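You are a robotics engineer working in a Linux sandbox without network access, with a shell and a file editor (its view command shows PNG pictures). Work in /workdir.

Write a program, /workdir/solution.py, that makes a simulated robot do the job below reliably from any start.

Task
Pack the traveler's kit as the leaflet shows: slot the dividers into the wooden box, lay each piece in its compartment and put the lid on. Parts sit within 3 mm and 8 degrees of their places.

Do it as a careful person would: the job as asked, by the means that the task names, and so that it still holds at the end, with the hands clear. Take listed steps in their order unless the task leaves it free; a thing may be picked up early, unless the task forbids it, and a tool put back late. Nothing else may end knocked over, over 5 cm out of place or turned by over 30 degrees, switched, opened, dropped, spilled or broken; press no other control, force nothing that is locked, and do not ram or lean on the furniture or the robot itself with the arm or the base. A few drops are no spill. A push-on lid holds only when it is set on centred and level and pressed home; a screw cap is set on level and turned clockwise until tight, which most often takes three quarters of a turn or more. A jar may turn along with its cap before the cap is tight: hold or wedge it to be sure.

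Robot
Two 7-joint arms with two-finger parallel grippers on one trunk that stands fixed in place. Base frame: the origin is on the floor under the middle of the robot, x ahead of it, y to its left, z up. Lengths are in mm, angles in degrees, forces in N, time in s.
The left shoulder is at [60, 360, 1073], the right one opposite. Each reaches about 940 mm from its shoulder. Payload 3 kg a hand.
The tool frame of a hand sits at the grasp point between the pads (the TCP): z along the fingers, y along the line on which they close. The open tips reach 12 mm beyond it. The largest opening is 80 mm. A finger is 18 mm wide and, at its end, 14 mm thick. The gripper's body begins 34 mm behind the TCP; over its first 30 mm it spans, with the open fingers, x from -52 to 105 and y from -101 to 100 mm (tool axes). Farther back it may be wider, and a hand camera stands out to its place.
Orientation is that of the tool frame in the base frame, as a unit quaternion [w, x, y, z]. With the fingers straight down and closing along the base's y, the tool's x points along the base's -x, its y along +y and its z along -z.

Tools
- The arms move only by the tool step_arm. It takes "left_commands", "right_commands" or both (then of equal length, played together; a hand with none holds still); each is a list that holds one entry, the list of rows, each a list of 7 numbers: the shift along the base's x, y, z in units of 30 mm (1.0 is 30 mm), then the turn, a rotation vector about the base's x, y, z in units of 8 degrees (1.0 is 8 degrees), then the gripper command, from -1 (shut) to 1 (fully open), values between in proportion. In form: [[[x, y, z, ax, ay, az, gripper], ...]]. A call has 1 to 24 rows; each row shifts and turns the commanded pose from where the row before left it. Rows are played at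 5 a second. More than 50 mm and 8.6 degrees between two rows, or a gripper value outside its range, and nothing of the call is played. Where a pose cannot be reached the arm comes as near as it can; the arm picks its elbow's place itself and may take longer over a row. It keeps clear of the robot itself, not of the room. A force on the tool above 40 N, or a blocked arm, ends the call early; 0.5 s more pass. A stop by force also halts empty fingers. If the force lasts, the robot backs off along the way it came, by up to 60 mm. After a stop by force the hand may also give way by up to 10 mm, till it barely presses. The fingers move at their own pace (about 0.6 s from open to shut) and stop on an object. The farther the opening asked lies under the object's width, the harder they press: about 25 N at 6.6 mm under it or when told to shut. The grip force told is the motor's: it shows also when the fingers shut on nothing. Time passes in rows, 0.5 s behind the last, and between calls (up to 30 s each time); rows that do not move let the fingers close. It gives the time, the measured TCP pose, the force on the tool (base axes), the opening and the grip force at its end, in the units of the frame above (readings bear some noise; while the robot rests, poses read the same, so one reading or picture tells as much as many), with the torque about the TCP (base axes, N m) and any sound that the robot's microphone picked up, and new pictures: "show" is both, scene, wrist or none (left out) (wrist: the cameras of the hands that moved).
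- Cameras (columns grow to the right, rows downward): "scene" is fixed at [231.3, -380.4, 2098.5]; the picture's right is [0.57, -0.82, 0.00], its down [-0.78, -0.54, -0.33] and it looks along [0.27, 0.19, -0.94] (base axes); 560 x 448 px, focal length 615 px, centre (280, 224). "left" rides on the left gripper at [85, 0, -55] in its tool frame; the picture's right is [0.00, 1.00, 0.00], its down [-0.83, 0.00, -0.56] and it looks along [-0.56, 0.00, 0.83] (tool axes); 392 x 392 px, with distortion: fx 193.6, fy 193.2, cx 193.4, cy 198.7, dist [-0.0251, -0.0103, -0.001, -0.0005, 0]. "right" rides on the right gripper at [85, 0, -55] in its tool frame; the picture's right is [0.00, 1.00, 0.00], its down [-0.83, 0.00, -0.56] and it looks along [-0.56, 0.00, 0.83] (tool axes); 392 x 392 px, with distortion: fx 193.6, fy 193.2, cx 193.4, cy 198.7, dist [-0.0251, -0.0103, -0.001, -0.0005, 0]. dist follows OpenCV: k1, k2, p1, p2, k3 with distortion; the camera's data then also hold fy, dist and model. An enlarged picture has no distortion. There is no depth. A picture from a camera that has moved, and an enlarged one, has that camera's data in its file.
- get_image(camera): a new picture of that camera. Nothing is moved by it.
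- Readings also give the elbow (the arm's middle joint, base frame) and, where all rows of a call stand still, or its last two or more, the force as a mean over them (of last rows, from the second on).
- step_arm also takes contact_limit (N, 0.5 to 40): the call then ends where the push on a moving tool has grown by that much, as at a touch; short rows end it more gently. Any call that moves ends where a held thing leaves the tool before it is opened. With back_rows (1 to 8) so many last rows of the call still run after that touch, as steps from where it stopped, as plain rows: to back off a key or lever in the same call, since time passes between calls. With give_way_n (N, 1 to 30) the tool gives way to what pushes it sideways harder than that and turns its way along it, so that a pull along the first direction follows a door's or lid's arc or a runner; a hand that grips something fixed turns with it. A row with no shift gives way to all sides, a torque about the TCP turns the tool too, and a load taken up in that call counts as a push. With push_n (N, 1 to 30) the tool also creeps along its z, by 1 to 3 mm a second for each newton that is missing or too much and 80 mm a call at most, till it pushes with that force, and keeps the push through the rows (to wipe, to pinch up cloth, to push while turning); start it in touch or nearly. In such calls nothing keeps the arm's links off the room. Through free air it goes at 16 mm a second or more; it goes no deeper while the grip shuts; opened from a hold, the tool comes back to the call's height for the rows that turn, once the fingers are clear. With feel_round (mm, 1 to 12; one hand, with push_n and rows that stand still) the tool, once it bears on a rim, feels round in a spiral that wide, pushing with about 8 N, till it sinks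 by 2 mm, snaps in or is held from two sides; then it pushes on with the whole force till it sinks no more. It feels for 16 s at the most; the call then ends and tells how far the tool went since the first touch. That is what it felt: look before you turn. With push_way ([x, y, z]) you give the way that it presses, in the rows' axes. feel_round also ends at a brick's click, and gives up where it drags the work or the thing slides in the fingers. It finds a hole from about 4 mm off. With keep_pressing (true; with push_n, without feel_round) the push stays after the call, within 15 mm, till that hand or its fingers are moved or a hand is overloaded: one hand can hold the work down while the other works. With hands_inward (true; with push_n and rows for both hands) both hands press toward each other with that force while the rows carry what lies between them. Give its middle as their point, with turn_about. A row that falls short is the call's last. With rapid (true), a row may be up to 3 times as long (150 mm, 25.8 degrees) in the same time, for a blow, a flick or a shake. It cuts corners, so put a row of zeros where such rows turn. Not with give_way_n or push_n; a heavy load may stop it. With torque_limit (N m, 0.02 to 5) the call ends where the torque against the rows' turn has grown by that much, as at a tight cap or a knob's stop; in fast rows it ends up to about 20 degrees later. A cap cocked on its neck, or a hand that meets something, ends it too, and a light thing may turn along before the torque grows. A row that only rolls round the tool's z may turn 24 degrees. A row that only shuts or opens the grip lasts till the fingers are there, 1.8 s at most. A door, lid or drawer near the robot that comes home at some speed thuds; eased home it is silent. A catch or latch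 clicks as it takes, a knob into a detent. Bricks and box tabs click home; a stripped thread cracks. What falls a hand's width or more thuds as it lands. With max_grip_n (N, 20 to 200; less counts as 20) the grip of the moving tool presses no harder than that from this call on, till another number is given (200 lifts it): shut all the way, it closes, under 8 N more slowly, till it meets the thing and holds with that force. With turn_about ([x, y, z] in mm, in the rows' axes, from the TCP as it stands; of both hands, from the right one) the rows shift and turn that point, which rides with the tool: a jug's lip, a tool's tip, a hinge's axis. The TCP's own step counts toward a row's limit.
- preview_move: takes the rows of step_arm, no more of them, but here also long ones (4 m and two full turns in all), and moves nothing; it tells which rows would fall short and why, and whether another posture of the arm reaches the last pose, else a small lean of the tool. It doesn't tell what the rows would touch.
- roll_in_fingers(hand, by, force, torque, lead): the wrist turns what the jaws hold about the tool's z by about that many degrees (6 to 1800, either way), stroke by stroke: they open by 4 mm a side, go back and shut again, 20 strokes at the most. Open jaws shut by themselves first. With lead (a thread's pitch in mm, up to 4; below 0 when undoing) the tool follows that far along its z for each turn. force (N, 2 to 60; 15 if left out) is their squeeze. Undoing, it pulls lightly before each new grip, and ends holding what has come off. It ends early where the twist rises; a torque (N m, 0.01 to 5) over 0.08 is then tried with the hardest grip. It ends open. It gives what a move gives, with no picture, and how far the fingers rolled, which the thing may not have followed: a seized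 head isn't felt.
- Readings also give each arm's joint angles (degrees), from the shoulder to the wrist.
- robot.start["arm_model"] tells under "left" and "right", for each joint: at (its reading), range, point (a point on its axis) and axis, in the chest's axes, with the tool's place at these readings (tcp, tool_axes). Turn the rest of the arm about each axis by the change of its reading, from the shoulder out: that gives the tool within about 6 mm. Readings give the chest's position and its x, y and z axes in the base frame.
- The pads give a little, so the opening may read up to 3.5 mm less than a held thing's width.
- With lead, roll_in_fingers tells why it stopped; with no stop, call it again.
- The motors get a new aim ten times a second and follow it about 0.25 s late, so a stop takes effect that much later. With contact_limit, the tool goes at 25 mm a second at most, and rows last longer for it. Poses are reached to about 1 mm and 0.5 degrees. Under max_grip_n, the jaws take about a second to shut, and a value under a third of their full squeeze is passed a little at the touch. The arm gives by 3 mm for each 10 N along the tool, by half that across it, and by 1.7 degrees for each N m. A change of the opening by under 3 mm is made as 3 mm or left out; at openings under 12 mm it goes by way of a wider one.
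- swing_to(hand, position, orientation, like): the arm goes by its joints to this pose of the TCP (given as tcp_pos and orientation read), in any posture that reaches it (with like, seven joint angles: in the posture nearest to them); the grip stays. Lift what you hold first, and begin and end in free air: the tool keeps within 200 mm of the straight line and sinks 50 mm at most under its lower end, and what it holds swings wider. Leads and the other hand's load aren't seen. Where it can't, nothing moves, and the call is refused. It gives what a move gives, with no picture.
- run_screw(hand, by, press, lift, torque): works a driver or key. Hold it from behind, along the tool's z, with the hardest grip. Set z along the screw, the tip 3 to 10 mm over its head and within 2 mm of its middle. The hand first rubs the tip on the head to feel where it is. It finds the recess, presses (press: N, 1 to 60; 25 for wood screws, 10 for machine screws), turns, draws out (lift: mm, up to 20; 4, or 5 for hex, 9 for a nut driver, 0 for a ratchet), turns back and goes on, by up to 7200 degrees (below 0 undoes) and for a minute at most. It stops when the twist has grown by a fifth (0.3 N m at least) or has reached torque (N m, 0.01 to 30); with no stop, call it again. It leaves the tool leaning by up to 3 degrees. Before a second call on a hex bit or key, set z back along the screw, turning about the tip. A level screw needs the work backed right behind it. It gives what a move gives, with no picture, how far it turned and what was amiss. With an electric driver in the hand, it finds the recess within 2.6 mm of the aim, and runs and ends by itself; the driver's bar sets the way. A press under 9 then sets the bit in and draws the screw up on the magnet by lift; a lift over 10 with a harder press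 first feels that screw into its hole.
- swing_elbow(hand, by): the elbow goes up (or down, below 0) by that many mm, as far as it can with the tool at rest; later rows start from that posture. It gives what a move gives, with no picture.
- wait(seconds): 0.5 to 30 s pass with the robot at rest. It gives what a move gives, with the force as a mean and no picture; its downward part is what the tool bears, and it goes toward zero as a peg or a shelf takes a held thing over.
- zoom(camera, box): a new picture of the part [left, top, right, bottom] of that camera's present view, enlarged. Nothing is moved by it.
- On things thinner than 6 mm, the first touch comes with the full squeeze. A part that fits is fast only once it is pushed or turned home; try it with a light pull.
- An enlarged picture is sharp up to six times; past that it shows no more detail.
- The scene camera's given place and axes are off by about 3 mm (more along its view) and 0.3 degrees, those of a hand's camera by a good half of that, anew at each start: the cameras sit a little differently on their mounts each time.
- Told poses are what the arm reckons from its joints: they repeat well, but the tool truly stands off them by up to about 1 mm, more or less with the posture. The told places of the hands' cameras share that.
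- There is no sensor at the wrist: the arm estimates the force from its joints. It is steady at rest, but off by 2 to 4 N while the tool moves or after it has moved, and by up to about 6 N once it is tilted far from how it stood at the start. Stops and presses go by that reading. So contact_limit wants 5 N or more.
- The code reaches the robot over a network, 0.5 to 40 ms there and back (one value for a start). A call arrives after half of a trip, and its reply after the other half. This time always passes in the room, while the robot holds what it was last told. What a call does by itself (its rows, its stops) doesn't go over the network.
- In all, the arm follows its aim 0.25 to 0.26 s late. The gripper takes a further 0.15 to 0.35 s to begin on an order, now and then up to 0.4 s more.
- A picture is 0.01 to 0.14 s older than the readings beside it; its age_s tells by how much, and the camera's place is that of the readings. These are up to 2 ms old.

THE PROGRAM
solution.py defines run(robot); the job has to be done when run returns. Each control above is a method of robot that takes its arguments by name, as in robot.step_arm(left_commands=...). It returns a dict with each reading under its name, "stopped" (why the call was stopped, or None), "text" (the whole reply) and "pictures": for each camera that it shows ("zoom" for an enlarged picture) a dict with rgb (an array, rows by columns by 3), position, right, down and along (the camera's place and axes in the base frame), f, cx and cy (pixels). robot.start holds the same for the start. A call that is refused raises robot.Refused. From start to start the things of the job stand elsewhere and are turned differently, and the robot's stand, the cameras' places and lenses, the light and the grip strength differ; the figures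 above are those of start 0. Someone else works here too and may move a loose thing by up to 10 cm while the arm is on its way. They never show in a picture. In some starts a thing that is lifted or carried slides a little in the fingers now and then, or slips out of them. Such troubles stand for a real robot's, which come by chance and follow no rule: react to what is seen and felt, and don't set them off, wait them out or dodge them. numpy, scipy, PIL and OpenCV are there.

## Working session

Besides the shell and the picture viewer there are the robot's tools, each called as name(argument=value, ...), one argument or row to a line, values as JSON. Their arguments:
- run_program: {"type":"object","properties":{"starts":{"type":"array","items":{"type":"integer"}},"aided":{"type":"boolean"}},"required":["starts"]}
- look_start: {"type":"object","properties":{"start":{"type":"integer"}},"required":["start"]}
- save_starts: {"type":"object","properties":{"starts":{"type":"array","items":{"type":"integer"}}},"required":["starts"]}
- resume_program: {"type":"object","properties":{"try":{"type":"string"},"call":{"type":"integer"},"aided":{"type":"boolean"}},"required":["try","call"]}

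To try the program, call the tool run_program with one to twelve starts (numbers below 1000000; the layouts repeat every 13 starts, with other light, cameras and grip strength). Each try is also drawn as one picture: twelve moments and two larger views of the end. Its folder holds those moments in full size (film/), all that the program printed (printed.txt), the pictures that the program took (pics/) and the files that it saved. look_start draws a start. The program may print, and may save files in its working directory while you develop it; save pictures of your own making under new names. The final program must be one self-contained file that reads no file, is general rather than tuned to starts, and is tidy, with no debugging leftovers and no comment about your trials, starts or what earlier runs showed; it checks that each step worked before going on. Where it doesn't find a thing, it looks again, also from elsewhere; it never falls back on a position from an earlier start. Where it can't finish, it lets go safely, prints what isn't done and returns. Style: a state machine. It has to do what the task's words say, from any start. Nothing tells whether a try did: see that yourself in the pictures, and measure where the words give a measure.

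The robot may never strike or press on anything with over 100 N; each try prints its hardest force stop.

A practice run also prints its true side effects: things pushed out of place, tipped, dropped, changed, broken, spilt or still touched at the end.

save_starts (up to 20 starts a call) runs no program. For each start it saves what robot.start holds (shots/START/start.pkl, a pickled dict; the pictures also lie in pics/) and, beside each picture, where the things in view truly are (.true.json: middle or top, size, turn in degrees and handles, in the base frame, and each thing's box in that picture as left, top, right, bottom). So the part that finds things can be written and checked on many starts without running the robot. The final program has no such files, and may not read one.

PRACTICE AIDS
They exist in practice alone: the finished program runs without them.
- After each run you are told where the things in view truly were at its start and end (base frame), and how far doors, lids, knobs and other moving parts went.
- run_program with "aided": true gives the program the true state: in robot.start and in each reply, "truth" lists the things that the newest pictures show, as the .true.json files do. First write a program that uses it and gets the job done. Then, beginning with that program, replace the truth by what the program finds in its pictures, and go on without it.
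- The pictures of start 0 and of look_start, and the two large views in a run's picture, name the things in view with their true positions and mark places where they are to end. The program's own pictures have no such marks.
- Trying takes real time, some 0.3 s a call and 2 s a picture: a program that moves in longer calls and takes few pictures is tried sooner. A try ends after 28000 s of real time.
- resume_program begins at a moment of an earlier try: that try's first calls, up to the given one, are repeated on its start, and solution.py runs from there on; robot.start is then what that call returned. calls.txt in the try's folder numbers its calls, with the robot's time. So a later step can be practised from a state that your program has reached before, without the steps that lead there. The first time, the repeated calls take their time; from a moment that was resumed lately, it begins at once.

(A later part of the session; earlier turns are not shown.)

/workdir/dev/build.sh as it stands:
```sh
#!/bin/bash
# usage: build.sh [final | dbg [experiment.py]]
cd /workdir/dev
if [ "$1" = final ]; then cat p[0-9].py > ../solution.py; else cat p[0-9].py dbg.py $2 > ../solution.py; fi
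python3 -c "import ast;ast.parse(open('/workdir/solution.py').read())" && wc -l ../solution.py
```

```bash
cd /workdir; cat dev/p4*.py dev/p5*.py dev/dbg.py
```

```text
# ----------------------------------------------------------------------------------- an arm

CAMERA_AXES = np.array([[0, 1, 0], [-0.8264, 0, -0.5632], [-0.5632, 0, 0.8264]])
PICTURE = 392
CARRY = TABLE + RIM + 13


class Setback(Exception):
    """A step did not work; the job may still go on after a new look."""


class Arm:
    """One arm with its gripper and its camera."""

    def __init__(self, robot, hand):
        self.robot, self.hand = robot, hand
        self.lens = robot.start["pictures"][hand]
        self.mount = np.eye(4)
        self.read(robot.start)
        self.aim, self.opening, self.aim_known = self.pose, self.width, True

    def read(self, reply):
        w, x, y, z = reply[f"{self.hand}_orientation"]
        self.pose = frame(reply[f"{self.hand}_tcp_pos"])
        self.pose[:3, :3] = Rotation.from_quat([x, y, z, w]).as_matrix()
        self.width = reply[f"{self.hand}_width"]
        self.force = np.array(reply[f"{self.hand}_ft_force"])
        self.joints = reply[f"{self.hand}_joint angles"]

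    def play(self, poses, **options):
        """Leads the tool through the poses, and returns why it was stopped, if it was."""
        poses = [self.aim, *poses]
        rows = [[*(b[:3, 3] - a[:3, 3]) / 30, *rotation_vector(b[:3, :3] @ a[:3, :3].T) / 8, self.opening / 40 - 1]
                for a, b in zip(poses, poses[1:])]
        for first in range(0, len(rows), 24):
            commands = {f"{self.hand}_commands": [np.round(rows[first:first + 24], 5).tolist()]}
            reply = self.robot.step_arm(**commands, **options)
            self.read(reply)
            if reply["stopped"]:
                self.aim, self.aim_known = self.pose, False
                return reply["stopped"]
        self.aim = poses[-1]
        return None

    def path(self, goal, step, turn):
        """Poses on the straight way to the goal that keep the last joint within its range."""
        start = self.aim
        change = goal[:3, :3] @ start[:3, :3].T
        *_, z, w = Rotation.from_matrix(change).as_quat()
        natural = bearing(self.hand, goal[:3, 3]) - bearing(self.hand, start[:3, 3])
        natural -= wrist_of(self.hand, goal)[1] - wrist_of(self.hand, start)[1]
        yaw = natural + wrap(np.degrees(2 * np.arctan2(z, w)) - natural)
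        lean = rotation_vector(rotation_matrix(-yaw * UP) @ change)
        way = goal[:3, 3] - start[:3, 3]
        count = int(np.ceil(1.25 * max(np.linalg.norm(way) / step, np.hypot(yaw, np.linalg.norm(lean)) / turn, 0.1)))
        shares = np.linspace(0, 1, count + 1)[1:]
        poses = []
        for share in shares - 0.25 * np.sin(2 * np.pi * shares) / (2 * np.pi):
            pose = shifted(start, share * way)
            pose[:3, :3] = rotation_matrix(share * yaw * UP) @ rotation_matrix(share * lean) @ start[:3, :3]
            poses.append(pose)
        return poses

    def move(self, goal, step=40.0, turn=8.0, **options):
        """A straight move through free air."""
        stopped = self.play(self.path(goal, step, turn), **options)
        if stopped:
            raise Setback(f"the {self.hand} arm was stopped: {stopped}")
        if not self.aim_known:
            self.aim_known = True
            miss = self.pose[:3, 3] - self.aim[:3, 3]
            self.aim = shifted(self.aim, miss - miss.clip(-0.4, 0.4))

    def touch(self, goal, force=8.0, step=4.0):
        """A slow straight move that ends where it meets something; returns how far short of the goal."""
        start = self.aim
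        way = unit(goal[:3, 3] - start[:3, 3])
        if self.play(self.path(goal, step, 2.0), contact_limit=force):
            self.aim = shifted(goal, way * ((self.pose[:3, 3] - goal[:3, 3]) @ way))
        return float((goal[:3, 3] - self.pose[:3, 3]) @ way)

    def rise(self, by, step=20.0):
        self.move(shifted(self.aim, by * UP), step)

    def grip(self, opening, rows=1):
        self.opening = min(opening, 80.0)
        self.play([self.aim] * rows)
        return self.width

    def lift_elbow(self):
        """Turning the tool swings the elbow out sideways; this puts it back on top."""
        if abs(self.joints[2]) > 17:
            self.read(self.robot.swing_elbow(hand=self.hand, by=120))

    def travel(self, goal, wall, step=40.0):
        """Goes up clear of everything, across and down to the goal; turns only well away from wall and leaflet."""
        start = self.aim
        level = max(aloft(start)[2, 3], aloft(goal)[2, 3], min(start[2, 3], goal[2, 3]))
        stops = [shifted(pose, max(level - pose[2, 3], 0) * UP) for pose in (start, goal)]
        if np.linalg.norm(rotation_vector(goal[:3, :3] @ start[:3, :3].T)) > 12:
            inner = [pose.copy() for pose in stops]
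            for pose in inner:
                pose[:2, 3] = min(pose[0, 3], 810), max(pose[1, 3], wall + 200)
            stops[1:1] = inner
        for stop in [*stops, goal]:
            if not np.allclose(stop, self.aim, atol=1e-3):
                self.move(stop, step)
                self.lift_elbow()

    def look(self, points=None, margin=0.15):
        """A picture enlarged so that the points just fit in, or the whole view."""
        low, side = np.zeros(2), PICTURE
        if points is not None:
            local = (apply(inverse(self.pose), points) - CAMERA_PLACE) @ CAMERA_AXES.T
            pixels = self.lens["f"] * local[:, :2] / np.maximum(local[:, 2:], 1) + [self.lens["cx"], self.lens["cy"]]
            pixels = pixels.clip(0, PICTURE)
            side = int(np.clip(np.ptp(pixels, axis=0).max() * (1 + 2 * margin), PICTURE / 6, PICTURE))
            low = ((pixels.min(0) + pixels.max(0) - side) / 2).clip(0, PICTURE - side)
        return self.zoom(*low, side)

    def zoom(self, left, top, side):
        box = [int(left), int(top), int(left) + side, int(top) + side]
        picture = self.robot.zoom(camera=self.hand, box=box)["pictures"]["zoom"]
        return View(picture, self.pose, self.width, self.mount)


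def aloft(tool):
    """The pose raised, if need be, till the hand and what it may hold pass over the box."""
    lowest = min(apply(tool, hand_points(40))[:, 2].min() - 5, lowest_tip(tool) - 12)
    return shifted(tool, max(CARRY - lowest, 0) * UP)


# ---------------------------------------------------------------------------------- the job

PARK = {"left": (430, 430, 1050), "right": (480, -340, 1020)}
OUTLOOKS = [[(568, 37, 1085, 38), (673, -161, 1085, 18), (705, -382, 1085, -2)],
            [(560, 110, 1050, 25), (690, -40, 1050, 0), (720, -230, 1050, 10), (690, -380, 1050, -25)]]
SEARCH_ORDER = ["lid", "divider rest", "pink tickets", "stamp box", "teal tape", "red tape", "tree tin",
                "manila tags", "key rest", "bee tin"]
REST_SLOTS, REST_FLOOR, KEY_BED = (34, 0, -34), 4, 11
SEEN = 0.45


def upright(x, y, z, yaw):
    pose = frame((x, y, z), yaw)
    pose[:3, :3] = pose[:3, :3] @ FINGERS_DOWN
    return pose


def corners_of(name, pose):
    outline = KINDS[name].outline()
    return apply(pose, np.vstack([at_height(outline, 0), at_height(outline, KINDS[name].size[2])]))


def level(pose):
    return frame(pose[:3, 3], yaw_of(pose))


class Packer:
    """The job as a state machine: each state is a method that returns the next one."""

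    def __init__(self, robot):
        self.left, self.right = Arm(robot, "left"), Arm(robot, "right")
        self.arms = {"left": self.left, "right": self.right}
        self.todo = list(PLACES)
        self.world = None
        self.name = self.move = self.held = None
        self.box_goal, self.to_clear = None, []
        self.arranged = False

    # ---- helpers

    def travel(self, arm, goal, step=40.0):
        wall = self.world.borders["right"][1, 3] - WALL_GAP if self.world else -550.0
        arm.travel(goal, wall, step)

    def park(self, arm):
        self.travel(arm, upright(*PARK[arm.hand], 0))

    def vantage(self, arm, point, height, beyond=45.0):
        """An upright pose within reach and clear of the wall from which the camera sees the point from above."""
        shoulder, yaw = SHOULDERS[arm.hand], bearing(arm.hand, point)
        far = np.linalg.norm(point[:2] - shoulder[:2])
        radius = min(far + beyond, 770)
        x, y, _ = shoulder + radius * heading(yaw)
        if self.world:
            y = max(y, self.world.borders["right"][1, 3] + 110)
        return upright(x, y, TABLE + max(height, 1.4 * (far - radius + 85) - 55), yaw)

    def screens(self, name):
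        return [(pose, KINDS[other].blocks) for other, pose in self.world.poses.items()
                if other != name and (other == "box" or other in DIVIDERS)]

    def set_box(self, pose):
        self.world.poses["box"] = pose
        for name in PLACES:
            if name not in self.todo:
                self.world.poses[name] = self.world.place(name)

    def calibrate_on(self, arm, name, pose):
        spot = self.vantage(arm, pose[:3, 3], 150, beyond=0)
        views = []
        for turn in (-50, 40, 130):
            self.travel(arm, upright(*spot[:2, 3], TABLE + 150, bearing(arm.hand, spot[:3, 3]) + turn))
            views.append(arm.look(corners_of(name, pose), 0.05))
        rough = [fit([view], name, pose, 14, 4, 6)[0] for view in views]
        pose = frame((*np.median([p[:2, 3] for p in rough], axis=0), pose[2, 3]), yaw_of(rough[1]))
        pose, mount, quality = calibrate(views, name, pose)
        if quality < SEEN:
            raise Setback(f"the {arm.hand} camera could not be checked on the {name}")
        arm.mount[:] = mount
        return views, pose

    def scan(self, outlooks):
        self.right.opening = 80
        views = []
        for outlook in outlooks:
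            self.travel(self.right, upright(*outlook))
            views.append(self.right.zoom(78, 0, 230))
        return views

    def find_dividers(self, views, rest, names):
        """Which of these dividers stand in which slot of their rest."""
        def found(name, slot):
            return fit(views, name, turned @ frame((0, slot, REST_FLOOR)), 7, 3)

        best = (0, {})
        for turned in (rest, rest @ frame(yaw=90)):
            fits = {(name, slot): found(name, slot) for name in names for slot in REST_SLOTS}
            for slots in itertools.permutations(REST_SLOTS, len(names)):
                chosen = {name: fits[name, slot] for name, slot in zip(names, slots)}
                best = max(best, (sum(quality for _, quality in chosen.values()), chosen), key=lambda b: b[0])
        return {name: pose for name, (pose, quality) in best[1].items() if quality > 0.3}

    def inspect(self, arm, name):
        """Looks closely at a thing where it was last seen."""
        pose = self.world.poses[name]
        self.travel(arm, self.vantage(arm, pose[:3, 3], 140 if KINDS[name].size[0] < 100 else 170))
        view = arm.look(corners_of(name, pose), 0.3 if KINDS[name].size[0] < 100 else 0.1)
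        pose, quality = identify([view], name, pose, 7, self.screens(name))
        if quality < SEEN:
            raise Setback(f"the {name} is not where it was")
        self.world.poses[name] = pose

    def check_box(self, views, screens=()):
        pose, quality = fit(views, "box", self.world.poses["box"], 6, 3, 2, screens=screens)
        if quality < SEEN:
            raise Setback("the box is not where it was")
        self.set_box(shifted(pose, (TABLE - pose[2, 3]) * UP))
        return pose

    def take(self, name, move):
        """Comes down on a thing, having seen once more that it is there, and shuts the fingers on it."""
        arm, pose = self.arms[move.hand], self.world.poses[name]
        arm.opening = max(move.opening, 40)
        self.travel(arm, aloft(shifted(move.take, 35 * UP)))
        view = arm.look(corners_of(name, pose), 0.25)
        seen, quality = fit([view], name, pose, 5, 4 if KINDS[name].turn else 0, screens=self.screens(name))
        if quality < SEEN:
            raise Setback(f"the {name} is not where it was")
        self.world.poses[name] = seen
        take = seen @ inverse(pose) @ move.take
        arm.opening = move.opening
        arm.move(shifted(take, 18 * UP), 20)
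        if arm.touch(take, 10) > 2.5:
            raise Setback(f"the fingers met something on their way down to the {name}")
        if arm.grip(0) < 1:
            raise Setback(f"the fingers found no {name}")
        self.held = inverse(arm.pose) @ seen
        return arm

    def in_hand(self, arm, views):
        """Measures anew how the held thing sits in the fingers."""
        turn = 0 if "tape" in self.name else 6
        pose, quality = fit(views, self.name, arm.pose @ self.held, 6, turn, 4, 5, self.screens(self.name))
        if quality < SEEN:
            raise Setback(f"the {self.name} is not seen in the fingers")
        self.held = inverse(arm.pose) @ pose
        return pose

    # ---- states

    def begin(self):
        self.park(self.left)
        return self.survey

    def survey(self):
        """Finds the table's borders and all things that are not yet packed."""
        views = self.scan(OUTLOOKS[0])
        wood = colour_map(views, "wood", TABLE)
        borders = {
            "near": border(wood, grid(span(500, 640, 2), [-150]), 180, span(-250, 250, 10))[0],
            "right": border(wood, grid([720], span(-700, -440, 2)), -90, span(-130, 130, 5))[0],
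            "far": border(colour_map(views, "white", TABLE), grid(span(880, 1020, 2), span(-260, -60, 20)), 0,
                          span(-170, 170, 5))[0]}
        known = self.world
        self.world = World({}, known.borders if known else borders)
        allowed = np.uint8(self.world.inset > 0)
        box, match = search(views, KINDS["box"], allowed > 0)
        box, quality = fit(views, "box", box, 10, 5, 4)
        box = shifted(box, (TABLE - box[2, 3]) * UP)
        if known:
            box = box @ frame(yaw=180 * (abs(wrap(yaw_of(box) - yaw_of(known.poses["box"]))) > 90))
        else:
            close, box = self.calibrate_on(self.right, "box", box)
            box = box @ frame(yaw=180 * (end_sign(close, "box", box) < 0))
        self.set_box(box)
        paint(allowed, footprint("box", box, 8), 0)
        poses = self.world.poses
        for name in SEARCH_ORDER:
            if name in self.todo or "rest" in name:
                pose, match = search(views, KINDS[name], allowed > 0)
                if match > 0.35:
                    poses[name] = fit(views, name, pose, 6, 6 if KINDS[name].turn else 0)[0]
                    paint(allowed, footprint(name, poses[name], 10), 0)
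        dividers = [name for name in DIVIDERS if name in self.todo]
        if dividers:
            poses.update(self.find_dividers(views, poses["divider rest"], dividers))
        if "key" in self.todo:
            poses["key"] = shifted(poses["key rest"], KEY_BED * UP)
        if not known:
            self.inspect(self.right, "long divider")
        return self.choose

    def choose(self):
        if not self.todo:
            return None
        if not self.arranged:
            self.arranged = True
            if not self.world.serves(self.todo):
                plan = self.world.box_goal(self.todo) or self.world.box_goal(self.todo[:-1])
                if plan:
                    self.box_goal, self.to_clear = plan
        if self.box_goal is not None:
            if not self.to_clear:
                return self.slide_box
            self.name = self.to_clear.pop(0)
            self.inspect(self.right, self.name)
            self.move = self.world.staging(self.name, self.box_goal)
            return self.stage
        self.name = self.todo[0]
        if self.name == "lid":
            self.park(self.right)
            self.world.poses["lid"] = self.calibrate_on(self.left, "lid", self.world.poses["lid"])[1]
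        else:
            self.inspect(self.right, self.name)
        self.move = self.world.packing(self.name)
        if self.move:
            return self.fit_lid if self.name == "lid" else self.slot if self.name in DIVIDERS else self.lay
        self.move = self.world.staging(self.name) if self.name in PIECES else None
        if self.move:
            return self.stage
        raise Setback(f"no way to the {self.name}")

    def slide_box(self):
        move = self.world.sliding(self.box_goal)
        arm = self.right
        arm.opening = 40
        self.travel(arm, aloft(shifted(move.take, 60 * UP)))
        self.check_box([arm.look()])
        move = self.world.sliding(self.box_goal)
        arm.opening = move.opening
        self.travel(arm, shifted(move.take, 18 * UP))
        if arm.touch(move.take, 8) > 2.5 or not 3 < arm.grip(0) < 8:
            raise Setback("the fingers did not get the box's wall")
        arm.move(move.leave, 6, 1.5)
        arm.grip(move.opening)
        arm.opening = 40
        arm.rise(90)
        self.set_box(self.box_goal)
        self.box_goal = None
        pose, quality = fit([arm.look()], "box", self.world.poses["box"], 15, 8)
        self.set_box(pose)
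        return self.choose

    def stage(self):
        name, move = self.name, self.move
        arm = self.take(name, move)
        self.travel(arm, shifted(move.leave, 15 * UP), 25)
        arm.touch(shifted(move.leave, 0.5 * UP), 6)
        arm.grip(move.opening)
        self.world.poses[name] = frame((*(arm.pose @ self.held)[:2, 3], TABLE), yaw_of(arm.pose @ self.held) + move.twist)
        arm.rise(40)
        return self.choose

    def lay(self):
        name, move = self.name, self.move
        arm = self.take(name, move)
        self.travel(arm, aloft(move.leave), 25)
        box = self.check_box([arm.look()], [(arm.pose @ self.held, KINDS[name].blocks)])
        pose = self.in_hand(arm, [arm.look(corners_of(name, arm.pose @ self.held), 0.2)])
        middle = apply(pose, (0, 0, KINDS[name].size[2] / 2))
        place = box @ PLACES[name]
        turn = 0 if KINDS[name].round and "tape" in name else wrap(yaw_of(place) - yaw_of(pose))
        release = frame(place[:3, 3], turn) @ frame(-middle) @ arm.pose
        release[2, 3] = move.leave[2, 3] + HOLDS[name][1]
        arm.move(shifted(release, (arm.aim[2, 3] - release[2, 3] - 12) * UP), 10)
        arm.touch(release, 6)
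        arm.grip(KINDS[name].size[1] + 1.5 if name != "key" else 14, 3)
        self.todo.remove(name)
        self.set_box(self.world.poses["box"])
        arm.rise(25, 10)
        return self.verify

    def verify(self):
        arm, name = self.right, self.name
        arm.opening = 60
        arm.rise(45)
        box = self.check_box([arm.look()])
        pose, quality = fit([arm.look(corners_of(name, self.world.place(name)), 0.3)], name, box @ PLACES[name],
                            6, 0 if "tape" in name else 8, 2, screens=self.screens(name))
        off = inverse(box @ PLACES[name]) @ pose
        print(name, "off", off[:3, 3].round(1), round(yaw_of(off), 1), round(quality, 2))
        return self.choose

    def sight_divider(self, arm):
        """The poses of the box and of the held divider, from the same pictures."""
        name = self.name
        pose = arm.pose @ self.held
        views = [arm.look(), arm.zoom(116, 0, 160)]
        box = self.check_box(views[:1], [(pose, KINDS[name].blocks)])
        pose, quality = fit(views, name, pose, 5, 2, 3, 0, self.screens(name))
        if quality < SEEN:
            raise Setback(f"the {name} is not seen in the fingers")
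        self.held = inverse(arm.pose) @ pose
        place = box @ PLACES[name]
        return shifted(place @ frame(yaw=180 * (abs(wrap(yaw_of(pose) - yaw_of(place))) > 90)), (TABLE - box[2, 3]) * UP)

    def slot(self):
        name, move = self.name, self.move
        arm = self.take(name, move)
        arm.rise(15, 5)
        self.travel(arm, aloft(move.leave), 25)
        place = self.sight_divider(arm)
        skew = (13 if name == "long divider" else 18) * np.sign(wrist_of("right", arm.aim)[1])
        arm.move(place @ frame((0, 0, 45), skew) @ inverse(self.held), 10, 4)
        arm.touch(place @ frame((0, 0, 28), skew) @ inverse(self.held), 6)
        arm.play([place @ frame((0, 0, 28), skew * share) @ inverse(self.held) for share in np.linspace(0.9, 0, 10)])
        place = self.sight_divider(arm)
        arm.move(place @ frame((0, 0, 27)) @ inverse(self.held))
        print("before", (inverse(place) @ arm.pose @ self.held)[:3, 3].round(2), round(yaw_of(inverse(place) @ arm.pose @ self.held), 2))
        short = arm.touch(place @ frame((0, 0, -3)) @ inverse(self.held), 9, 3)
        print("short", short, arm.force)
        arm.grip(16)
        self.todo.remove(name)
        self.set_box(self.world.poses["box"])
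        arm.rise(25)
        return self.verify

    def fit_lid(self):
        name, move = self.name, self.move
        arm = self.take(name, move)
        self.travel(arm, shifted(move.leave, 45 * UP), 20)
        view = arm.look()
        return None


def run(robot):
    packer = Packer(robot)
    state = packer.begin
    while state:
        state = state()


# ======== development logging ========
import pickle, traceback, time as _time
_LOG = {'pics': [], 'fits': []}
_NOW = {'truth': None, 't': 0}
_f = open('log.txt', 'w')
def _p(*a):
    print('%6.1f' % _NOW['t'], *a, file=_f, flush=True)
_TN = {'box':'keepsake box','lid':'keepsake box lid','divider rest':'divider rest','key rest':'key rest','long divider':'long divider','first short divider':'short divider','second short divider':'short divider','bee tin':'bee seal tin','tree tin':'tree seal tin','teal tape':'teal washi tape','stamp box':'postage stamp box','pink tickets':'pink ticket bundle','manila tags':'manila tag bundle','red tape':'red washi tape','key':'little brass key'}
_OUT = []
def print(*a, file=None, flush=False):
    import builtins
    if file is None:
        _p('>>', *a); _OUT.append(' '.join(map(str, a)))
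    else: builtins.print(*a, file=file, flush=flush)
class _Spy:
    def __init__(s, r): s.r = r; s.start = r.start; s.Refused = r.Refused; s.n = 0
    def __getattr__(s, k):
        def call(**kw):
            rep = getattr(s.r, k)(**kw); s.n += 1
            _NOW['t'] = rep.get('t', _NOW['t'])
            if rep.get('truth'): _NOW['truth'] = rep['truth']
            if k not in ('zoom', 'preview_move'):
                h = kw.get('hand') or ('left' if 'left_commands' in kw else 'right')
                rows = kw.get(h + '_commands', [[]])[0]
                w, x, y, z = rep[h + '_orientation']; R = Rotation.from_quat([x, y, z, w]).as_matrix()
                _p(f"#{s.n} {k[:5]} {h[0]} n{len(rows)}", rep[h + '_tcp_pos'], 'yaw %.1f lean %.1f' % (np.degrees(np.arctan2(-R[0, 1], R[1, 1])), lean_of(R)), 'w', rep[h + '_width'], 'F', rep[h + '_ft_force'], 'q', np.round(rep[h + '_joint angles']).astype(int).tolist(), {a: b for a, b in kw.items() if 'commands' not in a and a != 'hand'} or '', rep['stopped'] or '', [l for l in rep['text'].split('\n') if 'sound' in l or 'heard' in l] or '')
            return rep
        return call
_vi = View.__init__
def _vinit(s, picture, tool, opening, mount):
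    _vi(s, picture, tool, opening, mount); s.id = len(_LOG['pics'])
    d = {k: v for k, v in picture.items() if k != 'rgb'}
    d.update(png=cv2.imencode('.png', picture['rgb'])[1], tcp=tool[:3, 3].copy(), R=tool[:3, :3].copy(), w=opening, truth=_NOW['truth'], t=_NOW['t'])
    _LOG['pics'].append(d)
View.__init__ = _vinit
_fit = fit
_QUIET = [0]
def _tr(name, pose, views):
    c = apply(pose, (0, 0, KINDS[name].size[2] / 2))
    L = [t for t in (_LOG['pics'][views[-1].id]['truth'] or []) if t['name'] == _TN.get(name) and 'size' in t]
    if not L: return ''
    t = min(L, key=lambda t: np.linalg.norm(c - t['centre']))
    return 'err %s %.1f tilt %s' % (np.round(c - t['centre'], 1), wrap(yaw_of(pose) - t['yaw']), t['tilt'])
def _rec(kind, views, name, pose, out, q, a, k):
    _LOG['fits'].append(dict(kind=kind, name=name, views=[v.id for v in views], mount=views[0].mount.copy(), init=pose, out=out, q=q, a=a, k=k))
    d = inverse(pose) @ out
    _p(f"  {kind}{len(_LOG['fits'])-1} {name} v{[v.id for v in views]} q{q:.2f}", np.round(out[:3, 3], 1), '%.1f/%.1f' % (yaw_of(out), lean_of(out)), 'moved', np.round(d[:3, 3], 1), '%.1f' % yaw_of(d), _tr(name, out, views))
def fit(views, name, pose, *a, **k):
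    out, q = _fit(views, name, pose, *a, **k)
    if not _QUIET[0]: _rec('fit', views, name, pose, out, q, a, k)
    return out, q
_identify = identify
def identify(views, name, pose, *a, **k):
    _QUIET[0] += 1
    try: out, q = _identify(views, name, pose, *a, **k)
    finally: _QUIET[0] -= 1
    _rec('ident', views, name, pose, out, q, a, k)
    return out, q
_fd = Packer.find_dividers
def _find(s, *a, **k):
    _QUIET[0] += 1
    try: r = _fd(s, *a, **k)
    finally: _QUIET[0] -= 1
    _p('  dividers', {n[:5]: np.round([*p[:2, 3], yaw_of(p)]).tolist() for n, p in r.items()}); return r
Packer.find_dividers = _find
_es = end_sign
def end_sign(views, name, pose):
    v = _es(views, name, pose); _p('  sign', name, round(v, 3)); return v
_cal = calibrate
def calibrate(views, name, pose):
    r = _cal(views, name, pose); _p('  cal', np.round(r[1][:3, 3], 2), np.round(rotation_vector(r[1][:3, :3]), 2), round(r[2], 2), _tr(name, r[0], views)); return r
def _wrap_state(n):
    f = getattr(Packer, n)
    def g(s):
        _p('STATE', n, s.name or '')
        try: return f(s)
        except Setback as e: _p('SETBACK', e); _OUT.append('! %.0f %s' % (_NOW['t'], str(e)[:90])); raise
    g.__name__ = n; setattr(Packer, n, g)
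_src = [n for n in Packer.__dict__ if callable(Packer.__dict__[n]) and Packer.__dict__[n].__code__.co_argcount == 1 and not n.startswith('_')]
for _n in _src: _wrap_state(_n)
_run = run
def run(robot):
    import builtins
    t0 = _time.process_time()
    try: (globals().get('experiment') or _run)(_Spy(robot))
    except Exception:
        _p(traceback.format_exc()); _OUT.append(traceback.format_exc()[-500:])
    finally:
        pickle.dump(_LOG, open('log.pkl', 'wb'))
        builtins.print('\n'.join(_OUT)[-1200:]); builtins.print('pics', len(_LOG['pics']), 'cpu %.0f' % (_time.process_time() - t0))
```

```bash
cd /workdir; sed -i 's/Packer.__dict__\[n\].__code__.co_argcount == 1 and not n.startswith/Packer.__dict__[n].__code__.co_argcount == 1 and not (Packer.__dict__[n].__code__.co_flags \& 12) and not n.startswith/' dev/dbg.py; cut -c1-220 runs/009_start0/log.txt | head -50; dev/build.sh dbg
```

```text
   0.0 STATE begin 
   0.7 #1 step_ l n1 [544.9, 144.9, 1049.3] yaw -0.0 lean 0.0 w 80.0 F [-0.6, 0.4, -0.1] q [17, -2, 7, 124, 0, 58, 24]   
   3.3 #2 step_ l n10 [429.6, 430.1, 1050.1] yaw -0.1 lean 0.2 w 80.0 F [0.2, -0.2, -0.1] q [2, -30, -12, 151, -7, 58, -5]   
   3.3 STATE survey 
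   4.6 #3 step_ r n4 [428.9, -322.0, 1085.2] yaw 0.2 lean 0.3 w 80.0 F [-0.4, 0.0, 0.1] q [2, -32, 4, 148, 2, 64, 4]   
   7.7 #4 step_ r n13 [567.8, 37.0, 1085.4] yaw 37.7 lean 0.2 w 80.0 F [-0.7, -2.0, 1.4] q [19, 18, 22, 94, -7, 70, 5]   
   8.5 #5 swing r n0 [567.8, 37.1, 1085.0] yaw 37.6 lean 0.2 w 80.0 F [-0.2, -1.4, 1.5] q [19, 18, 22, 94, -7, 69, 5] {'by': 120}  
  10.7 #7 step_ r n8 [672.8, -161.1, 1084.6] yaw 17.9 lean 0.2 w 80.0 F [-0.6, -0.7, 0.2] q [7, 17, 12, 95, -4, 69, 2]   
  12.5 #9 step_ r n6 [704.3, -349.7, 1085.1] yaw -2.2 lean 0.3 w 80.0 F [-0.6, -1.1, 0.0] q [-2, 16, 4, 94, -1, 69, 4]   
  13.2 #10 step_ r n1 [704.6, -381.8, 1085.2] yaw -2.1 lean 0.3 w 80.0 F [0.2, -0.1, 0.2] q [-4, 17, 3, 94, -1, 69, 1]   
  13.2   fit0 box v[0, 1, 2] q0.82 [ 772.2 -144.5  739. ] 90.9/0.0 moved [-0.5 -2.2 -1. ] 0.9 err [ 0.2 -1.5 -1. ] 179.9 tilt 0
  16.0 #12 step_ r n1 [705.0, -355.2, 1084.7] yaw -2.1 lean 0.3 w 80.0 F [0.1, -0.6, 1.0] q [-3, 17, 4, 94, -1, 69, 3]   
  18.1 #13 step_ r n7 [771.1, -145.3, 1084.5] yaw -33.1 lean 0.2 w 80.0 F [-1.0, -0.2, 0.4] q [15, 39, 4, 59, -3, 82, 51]   
  20.8 #14 step_ r n7 [771.8, -145.3, 889.6] yaw -32.9 lean 0.2 w 80.0 F [-0.6, -0.9, 0.9] q [15, 47, 3, 75, -3, 58, 51]   
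  24.3 #16 step_ r n15 [772.0, -144.4, 890.0] yaw 56.7 lean 0.3 w 80.0 F [0.6, -1.0, 0.1] q [4, 48, 18, 74, -16, 60, -32]   
  25.4 #17 swing r n0 [772.1, -144.7, 890.1] yaw 56.6 lean 0.4 w 80.0 F [0.5, -1.2, -0.7] q [11, 47, 8, 75, -7, 59, -36] {'by': 120}  
  29.0 #19 step_ r n15 [772.1, -144.3, 890.2] yaw 147.1 lean 0.4 w 80.0 F [-1.9, 0.0, -0.1] q [1, 49, 23, 74, -21, 60, -120]   
  30.0 #20 swing r n0 [771.8, -144.2, 890.3] yaw 146.8 lean 0.1 w 80.0 F [0.0, -0.6, 1.0] q [8, 47, 13, 75, -11, 59, -124] {'by': 120}  
  30.0   fit1 box v[3] q0.97 [ 772.  -143.6  738.6] 91.3/0.0 moved [ 0.8  0.2 -1.4] 0.4 err [ 0.  -0.6 -1.4] -179.7 tilt 0
  30.0   fit2 box v[4] q0.86 [ 770.6 -144.3  738.3] 91.2/0.0 moved [ 0.2  1.6 -1.7] 0.3 err [-1.4 -1.3 -1.7] -179.8 tilt 0
  30.0   fit3 box v[5] q0.86 [ 771.4 -145.9  738.1] 91.2/0.0 moved [-1.4  0.8 -1.9] 0.3 err [-0.6 -2.9 -1.9] -179.8 tilt 0
  30.0   cal [-0.3  -1.7  -1.65] [-0.16 -0.02  0.02] 0.89 err [-0.2 -1.7  0. ] -179.8 tilt 0
  30.0   sign box -0.093
  30.0   fit4 lid v[0, 1, 2] q0.85 [826.3 127.5 740. ] 91.2/0.0 moved [ 1.5 -0.3  0. ] 1.2 err [  1.3  -0.5 -10.5] -179.8 tilt 0
  30.0   fit5 divider rest v[0, 1, 2] q0.73 [634.8 157.8 740. ] 80.8/0.0 moved [ 1.9 -0.5  0. ] -0.2 
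  30.0   fit6 pink tickets v[0, 1, 2] q0.82 [ 592.8 -391.8  740. ] 142.7/0.0 moved [-0.6 -0.7  0. ] 0.2 err [ 0.8 -1.8  0. ] -1.3 tilt 0
  30.0   fit7 stamp box v[0, 1, 2] q0.65 [ 629.8 -237.7  740. ] 135.1/0.0 moved [ 0.4 -0.   0. ] 0.1 err [ 0.8 -1.7  0. ] -179.9 tilt 0
  30.0   fit8 teal tape v[0, 1, 2] q0.45 [ 837. -386.  740.] 0.0/0.0 moved [ 1. -2.  0.] 0.0 err [ 1.  -4.   0.5] 91.0 tilt 0
  30.0   fit9 red tape v[0, 1, 2] q0.49 [ 807.7 -473.2  740. ] 0.0/0.0 moved [ 1.7 -1.2  0. ] 0.0 err [ 1.7 -2.2  0.5] 8.0 tilt 0
  30.0   fit10 tree tin v[0, 1, 2] q0.73 [ 694.6 -401.7  740. ] 0.0/0.0 moved [0.6 0.3 0. ] 0.0 err [ 0.6 -1.7  0. ] -107.0 tilt 0
  30.0   fit11 manila tags v[0, 1, 2] q0.73 [ 645.3 -484.7  740. ] 40.6/0.0 moved [ 0.4 -1.4  0. ] -4.4 err [ 1.3 -2.7  0.5] 0.6 tilt 0
  30.0   fit12 key rest v[0, 1, 2] q0.70 [614.7 -28.9 740. ] 95.7/0.0 moved [ 1.  -0.8  0. ] -1.8 
  30.0   fit13 bee tin v[0, 1, 2] q0.56 [ 773.1 -345.8  740. ] 0.0/0.0 moved [-0.9  0.2  0. ] 0.0 err [ 2.1 -2.8  0. ] -51.0 tilt 0
  30.0 Traceback (most recent call last):
  File "solution.py", line 1425, in run
    try: (globals().get('experiment') or _run)(_Spy(robot))
         ~~~~~~~~~~~~~~~~~~~~~~~~~~~~~~~~~~~~~^^^^^^^^^^^^^
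  File "solution.py", line 1338, in run
    state = state()
  File "solution.py", line 1416, in g
    try: return f(s)
                ~^^^
  File "solution.py", line 1194, in survey
    poses.update(self.find_dividers(views, poses["divider rest"], dividers))
                 ~~~~~~~~~~~~~~~~~~^^^^^^^^^^^^^^^^^^^^^^^^^^^^^^^^^^^^^^^^
TypeError: _wrap_state.<locals>.g() takes 1 positional argument but 4 were given

1430 ../solution.py
```

run_program(
  starts=[0],
  aided=true,
)

```text
start 0: the program ran to its end; ended at 106 s after 80 calls; force stops 0; side effects: kb cross0 is still touched; picture: runs/010_start0/film.png
truly, at the start (base frame, mm): keepsake box middle [772.0, -143.0, 760.0], turned -89.0 degrees; long divider middle [668.0, 153.0, 755.0], turned -99.0 degrees; short divider middle [601.0, 164.0, 755.0], turned -99.0 degrees; short divider middle [634.0, 158.0, 755.0], turned -99.0 degrees; bee seal tin middle [771.0, -343.0, 748.0], turned 51.0 degrees; tree seal tin middle [694.0, -400.0, 748.0], turned 107.0 degrees; teal washi tape middle [836.0, -382.0, 747.0], turned -91.0 degrees; postage stamp box middle [629.0, -236.0, 748.0], turned -45.0 degrees; pink ticket bundle middle [592.0, -390.0, 748.0], turned 144.0 degrees; manila tag bundle middle [644.0, -482.0, 747.0], turned 40.0 degrees; red washi tape middle [806.0, -471.0, 747.0], turned -8.0 degrees; little brass key middle [615.0, -28.0, 753.0], turned -84.0 degrees; keepsake box lid middle [825.0, 128.0, 756.0], turned -89.0 degrees; divider rest middle [634.0, 158.0, 746.0], turned -99.0 degrees; key rest middle [613.0, -27.0, 745.0], turned -84.0 degrees; teal box left front ear middle [607.0, 387.0, 741.0], turned to -0.0 degrees (shut 90.0, open 0.0)
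truly, at the end (base frame, mm): keepsake box middle [734.0, -187.0, 760.0], turned -91.0 degrees; long divider middle [756.0, -188.0, 756.0], turned -103.0 degrees; short divider middle [736.0, -83.0, 778.0], turned 179.0 degrees; short divider middle [634.0, 158.0, 755.0], turned -99.0 degrees; bee seal tin middle [771.0, -343.0, 748.0], turned 51.0 degrees; tree seal tin middle [694.0, -400.0, 748.0], turned 107.0 degrees; teal washi tape middle [836.0, -382.0, 747.0], turned -91.0 degrees; postage stamp box middle [629.0, -236.0, 748.0], turned -45.0 degrees; pink ticket bundle middle [592.0, -390.0, 748.0], turned 144.0 degrees; manila tag bundle middle [644.0, -482.0, 747.0], turned 40.0 degrees; red washi tape middle [806.0, -471.0, 747.0], turned -8.0 degrees; little brass key middle [615.0, -28.0, 753.0], turned -84.0 degrees; keepsake box lid middle [825.0, 128.0, 756.0], turned -89.0 degrees; key rest middle [613.0, -27.0, 745.0], turned -84.0 degrees; divider rest middle [634.0, 158.0, 746.0], turned -99.0 degrees; leaflet middle [1026.0, -180.0, 873.0], turned -91.0 degrees
truly, parts that move: teal box left front ear turns from 90 (shut) to 0 (open) degrees: -0 at the start, -0 to -0 on the way, -0 at the end; teal box left side turns from 90 (shut) to 0 (open) degrees: 0 at the start, 0 to 0 on the way, 0 at the end; teal box left back ear turns from 90 (shut) to 0 (open) degrees: 0 at the start, 0 to 0 on the way, 0 at the end; teal box inner wall turns from 90 (shut) to 0 (open) degrees: -0 at the start, -0 to -0 on the way, -0 at the end
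before [-0.57  0.51 27.94] -0.25
short 21.22270647134519 [ 0.3 -0.2  0.7]
long divider off [0.3 0.2 0.2] -0.5 0.66
! 106 the box is not where it was
~~~~~~~~~~^^^^^^^^^^^^^
  File "solution.py", line 1338, in run
    state = state()
  File "solution.py", line 1416, in g
    try: return f(s)
                ~^^^
  File "solution.py", line 1315, in slot
    place = self.sight_divider(arm)
  File "solution.py", line 1297, in sight_divider
    box = self.check_box(views[:1], [(pose, KINDS[name].blocks)])
  File "solution.py", line 1124, in check_box
    raise Setback("the box is not where it was")
<run_path>.Setback: the box is not where it was

pics 23 cpu 10
```

```bash
cd /workdir; cut -c1-200 runs/010_start0/log.txt | sed -n '37,140p' | grep -v Traceback
```

```text
  39.0   sign long divider -0.1
  39.0   ident14 long divider v[6] q0.77 [668.2 151.9 744. ] -99.0/0.0 moved [ 0.6 -0.1  0. ] -179.8 err [ 0.2 -1.1  0. ] 0.0 tilt 0
  39.0 STATE choose 
  39.0 STATE slide_box 
  44.0 #25 step_ r n8 [700.1, -105.2, 910.1] yaw 91.3 lean 0.2 w 40.1 F [1.0, 0.9, 1.2] q [18, 35, 4, 93, -3, 52, -68]   
  45.1 #26 step_ r n3 [700.6, -105.5, 841.1] yaw 91.1 lean 0.2 w 40.1 F [-1.1, 0.1, 1.3] q [18, 41, 4, 93, -4, 46, -67]   
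  45.1   fit15 box v[7] q0.68 [ 772.5 -147.3  739.5] -88.9/0.0 moved [ 2.7  0.5 -0.5] -0.1 err [ 0.5 -4.3 -0.5] 0.1 tilt 0
  46.4 #28 step_ r n1 [701.2, -108.2, 840.8] yaw 91.1 lean 0.2 w 23.9 F [-0.7, 0.2, 1.4] q [18, 41, 4, 94, -4, 46, -68]   
  47.3 #29 step_ r n2 [701.3, -107.9, 799.2] yaw 91.1 lean 0.2 w 23.9 F [-1.1, -2.2, 1.6] q [18, 46, 4, 92, -4, 42, -67]   
  49.0 #30 step_ r n6 [701.5, -107.6, 781.1] yaw 91.1 lean 0.2 w 23.9 F [-0.7, -1.0, 1.2] q [18, 48, 4, 92, -4, 41, -67] {'contact_limit': 8}  
  50.2 #31 step_ r n1 [701.6, -107.6, 781.2] yaw 91.1 lean 0.2 w 5.9 F [-0.5, -1.2, 1.7] q [18, 48, 4, 92, -4, 41, -67]   
  52.5 #32 step_ r n9 [668.2, -85.2, 781.1] yaw 91.1 lean 0.1 w 5.9 F [-0.2, -0.6, 0.3] q [22, 44, 3, 98, -4, 38, -65]   
  53.6 #33 step_ r n1 [668.3, -85.3, 781.1] yaw 91.3 lean 0.1 w 23.8 F [0.3, -0.8, 0.3] q [22, 44, 3, 98, -4, 38, -65]   
  55.3 #34 step_ r n6 [668.5, -84.9, 870.6] yaw 91.1 lean 0.1 w 39.7 F [0.1, -2.1, -0.2] q [21, 35, 4, 100, -3, 46, -65]   
  55.3   fit16 box v[8] q0.74 [ 739.9 -123.6  740. ] -88.9/0.0 moved [-1.1  0.   0. ] -0.1 err [-0.1 -2.6  0. ] 0.1 tilt 0
  55.3 STATE choose 
  56.3 #36 step_ r n2 [668.6, -85.1, 909.5] yaw 91.1 lean 0.1 w 39.7 F [-0.9, -0.3, -1.2] q [20, 31, 4, 99, -3, 50, -65]   
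  58.4 #37 step_ r n8 [649.0, 136.7, 910.1] yaw 39.8 lean 0.3 w 39.7 F [0.0, -1.2, 0.5] q [41, 52, -1, 62, 1, 66, 0]   
  58.4   sign long divider 0.104
  58.4   ident17 long divider v[9] q0.78 [668.  151.7 744. ] -99.0/0.0 moved [ 0.2 -0.1  0. ] -0.0 err [ 0.  -1.3  0. ] -0.0 tilt 0
  58.4 STATE slot long divider
  60.4 #39 step_ r n7 [663.7, 126.3, 909.4] yaw 80.8 lean 0.1 w 39.7 F [-0.8, -0.2, 0.3] q [36, 54, 6, 60, -5, 67, -40]   
  61.7 #40 step_ r n3 [663.7, 126.7, 817.0] yaw 81.0 lean 0.1 w 39.7 F [-0.6, -0.7, 0.9] q [37, 61, 3, 60, -3, 59, -41]   
  61.7   fit18 long divider v[10] q0.87 [667.9 151.7 744. ] -99.0/0.0 moved [ 0.  -0.1  0. ] 0.0 err [-0.1 -1.3  0. ] 0.0 tilt 0
  62.9 #42 step_ r n3 [663.8, 126.6, 785.4] yaw 81.0 lean 0.1 w 15.8 F [-1.3, -1.3, 0.5] q [37, 65, 3, 58, -4, 57, -41]   
  64.6 #43 step_ r n6 [663.6, 126.4, 767.2] yaw 81.0 lean 0.1 w 15.8 F [0.5, -0.2, 1.2] q [37, 67, 3, 57, -4, 56, -41] {'contact_limit': 10}  
  65.7 #44 step_ r n1 [663.6, 126.4, 767.2] yaw 81.0 lean 0.1 w 2.7 F [0.7, -0.1, 1.3] q [37, 67, 3, 57, -4, 56, -41]   
  67.0 #45 step_ r n4 [664.0, 126.7, 782.0] yaw 81.0 lean 0.1 w 2.7 F [-0.1, -2.0, -0.2] q [37, 65, 3, 58, -4, 57, -41]   
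  68.0 #46 step_ r n2 [664.0, 126.6, 816.6] yaw 81.0 lean 0.2 w 2.7 F [-0.3, -0.1, -0.5] q [37, 62, 4, 60, -4, 59, -41]   
  71.5 #47 step_ r n15 [740.5, -148.3, 817.5] yaw 91.0 lean 0.1 w 2.7 F [-0.4, -0.1, -0.2] q [13, 47, 5, 86, -5, 47, -71]   
  71.5   fit19 box v[11] q0.83 [ 739.3 -122.2  740.1] -88.9/0.0 moved [-1.4 -0.6  0.1] -0.1 err [-0.7 -1.2  0.1] 0.1 tilt 0
  71.5   fit20 long divider v[11, 12] q0.69 [ 740.4 -125.9  798. ] -89.2/0.2 moved [ 3.3 -0.   3.6] -0.2 err [ 0.4 -3.9  4. ] -0.2 tilt 0
  73.1 #50 step_ r n5 [734.8, -143.4, 810.0] yaw 78.2 lean 0.2 w 2.7 F [0.1, -2.5, -0.5] q [17, 47, 1, 87, -1, 46, -60]   
  74.9 #51 step_ r n6 [734.5, -142.7, 793.8] yaw 78.2 lean 0.1 w 2.7 F [-0.3, -1.4, 1.8] q [17, 49, 1, 86, -1, 44, -60] {'contact_limit': 6}  
  77.4 #52 step_ r n10 [739.8, -143.8, 792.7] yaw 91.1 lean 0.2 w 2.7 F [-0.2, 0.4, 0.0] q [15, 50, 4, 85, -4, 45, -71]   
  77.4   fit21 box v[13] q0.74 [ 739.5 -121.3  740.2] -88.8/0.0 moved [-0.8  0.2  0.2] 0.1 err [-0.5 -1.3  0.2] 0.2 tilt 0
  77.4   fit22 long divider v[13, 14] q0.52 [ 739.7 -118.   774. ] -89.1/0.1 moved [-3.4  0.1  0.9] -0.0 err [ 0.7 -1.   2. ] -0.1 tilt 5
  78.4 #55 step_ r n1 [740.1, -146.6, 791.5] yaw 91.1 lean 0.2 w 2.7 F [1.1, 1.1, 0.9] q [14, 50, 4, 85, -4, 45, -72]   
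  78.4 >> before [-0.57  0.51 27.94] -0.25
  80.2 #56 step_ r n13 [740.0, -146.7, 781.9] yaw 91.1 lean 0.3 w 2.7 F [0.3, -0.2, 0.7] q [14, 51, 4, 84, -4, 44, -72] {'contact_limit': 9} stopped in row 7 (right hand): the force on the tool change
  80.2 >> short 21.22270647134519 [ 0.3 -0.2  0.7]
  81.3 #57 step_ r n1 [740.0, -146.6, 781.9] yaw 91.1 lean 0.3 w 15.8 F [0.6, 0.1, 0.0] q [14, 51, 4, 84, -4, 44, -72]   
  82.3 #58 step_ r n2 [739.7, -146.7, 806.5] yaw 91.1 lean 0.3 w 15.8 F [0.3, -0.6, -1.6] q [14, 48, 4, 86, -4, 46, -72]   
  82.3 STATE verify long divider
  83.9 #59 step_ r n3 [739.9, -146.0, 851.6] yaw 91.5 lean 0.2 w 59.7 F [-1.2, -0.5, -0.4] q [14, 44, 4, 86, -4, 50, -72]   
  83.9   fit23 box v[15] q0.71 [ 739.8 -124.1  739.6] -88.9/0.0 moved [ 2.7  0.3 -0.4] -0.1 err [-0.2 -1.1 -0.4] 0.1 tilt 0
  83.9   fit24 long divider v[16] q0.66 [ 740.  -124.3  744.9] -89.5/0.0 moved [0.3 0.2 0.2] -0.5 err [ -0.   -5.3 -18.1] -0.5 tilt 9
  83.9 >> long divider off [0.3 0.2 0.2] -0.5 0.66
  83.9 STATE choose long divider
  84.9 #62 step_ r n2 [739.2, -146.1, 908.9] yaw 91.5 lean 0.2 w 59.7 F [0.2, 0.4, -0.5] q [14, 39, 5, 86, -4, 55, -72]   
  87.7 #63 step_ r n11 [613.7, 175.1, 909.2] yaw 43.9 lean 0.4 w 59.7 F [-0.4, -0.9, 0.1] q [43, 52, 1, 63, -2, 65, 1]   
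  87.7   ident25 first short divider v[17] q0.75 [601.7 162.7 744. ] 81.0/0.0 moved [-0.1 -0.7  0. ] 0.2 err [ 0.7 -1.3  0. ] -180.0 tilt 0
  87.7 STATE slot first short divider
  89.5 #65 step_ r n6 [604.5, 182.4, 909.5] yaw 81.1 lean 0.0 w 39.5 F [-0.2, -0.9, 0.2] q [40, 52, 8, 64, -7, 65, -33]   
  90.6 #66 step_ r n3 [604.8, 183.0, 816.7] yaw 80.9 lean 0.0 w 39.5 F [-1.4, 0.3, -0.3] q [42, 60, 5, 64, -6, 57, -34]   
  90.6   fit26 first short divider v[18] q0.65 [600.9 162.6 744. ] 81.1/0.0 moved [-0.2  0.8  0. ] 0.1 err [-0.1 -1.4  0. ] -179.9 tilt 0
  91.7 #68 step_ r n3 [603.6, 182.3, 784.4] yaw 81.0 lean 0.0 w 15.6 F [-0.4, -1.1, 0.1] q [42, 63, 5, 62, -6, 55, -34]   
  93.5 #69 step_ r n6 [603.8, 182.4, 766.5] yaw 81.0 lean 0.0 w 15.6 F [-0.7, -1.0, 1.6] q [42, 65, 5, 61, -6, 54, -34] {'contact_limit': 10}  
  94.4 #70 step_ r n1 [603.8, 182.5, 766.6] yaw 81.0 lean 0.0 w 2.5 F [-0.3, -0.9, 1.6] q [42, 65, 5, 61, -6, 54, -34]   
  95.7 #71 step_ r n4 [603.9, 182.2, 780.9] yaw 81.0 lean 0.0 w 2.5 F [-0.4, 1.0, -0.8] q [42, 63, 5, 62, -6, 55, -34]   
  96.6 #72 step_ r n2 [604.1, 182.2, 816.2] yaw 80.9 lean 0.0 w 2.5 F [0.5, 0.5, -0.1] q [41, 59, 6, 64, -6, 57, -34]   
 100.6 #73 step_ r n16 [758.1, -78.1, 816.3] yaw 1.0 lean 0.3 w 2.3 F [0.4, -0.5, -0.5] q [28, 56, -9, 71, 9, 54, 17]   
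 100.6   fit27 box v[19] q0.50 [ 733.9 -130.8  740.3] -90.5/0.0 moved [ 6.6 -6.   0.3] -1.5 err [ 0.9 54.2  0.3] 0.5 tilt 0
 100.6   fit28 first short divider v[19, 20] q0.84 [738.2 -79.6 794.9] 0.9/0.3 moved [ 0.2 -0.8  1.2] -0.2 err [-0.8 -1.5  4.9] 179.9 tilt 3
 102.4 #76 step_ r n6 [752.9, -78.3, 810.2] yaw 17.6 lean 0.1 w 2.3 F [0.2, -0.2, -0.7] q [26, 55, -6, 73, 6, 52, 2]   
 103.9 #77 step_ r n6 [753.6, -77.3, 804.0] yaw 17.5 lean 0.2 w 2.3 F [-0.6, -0.2, 0.6] q [26, 56, -6, 72, 6, 52, 2] {'contact_limit': 6} stopped in row 5 (right hand): the force on the tool changed b
 106.4 #78 step_ r n10 [754.5, -83.9, 793.6] yaw -0.3 lean 0.2 w 2.3 F [0.7, -0.6, -0.6] q [28, 57, -9, 72, 9, 52, 18]   
 106.4   fit29 box v[21] q0.44 [ 735.4 -136.8  739.9] -90.0/0.0 moved [ 6.   1.6 -0.1] 0.5 err [ 1.4 50.2 -0.1] 1.0 tilt 0
 106.4 SETBACK the box is not where it was
  File "solution.py", line 1425, in run
    try: (globals().get('experiment') or _run)(_Spy(robot))
         ~~~~~~~~~~~~~~~~~~~~~~~~~~~~~~~~~~~~~^^^^^^^^^^^^^
  File "solution.py", line 1338, in run
    state = state()
  File "solution.py", line 1416, in g
    try: return f(s)
                ~^^^
  File "solution.py", line 1315, in slot
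    place = self.sight_divider(arm)
  File "solution.py", line 1297, in sight_divider
    box = self.check_box(views[:1], [(pose, KINDS[name].blocks)])
  File "solution.py", line 1124, in check_box
    raise Setback("the box is not where it was")
<run_path>.Setback: the box is not where it was
```

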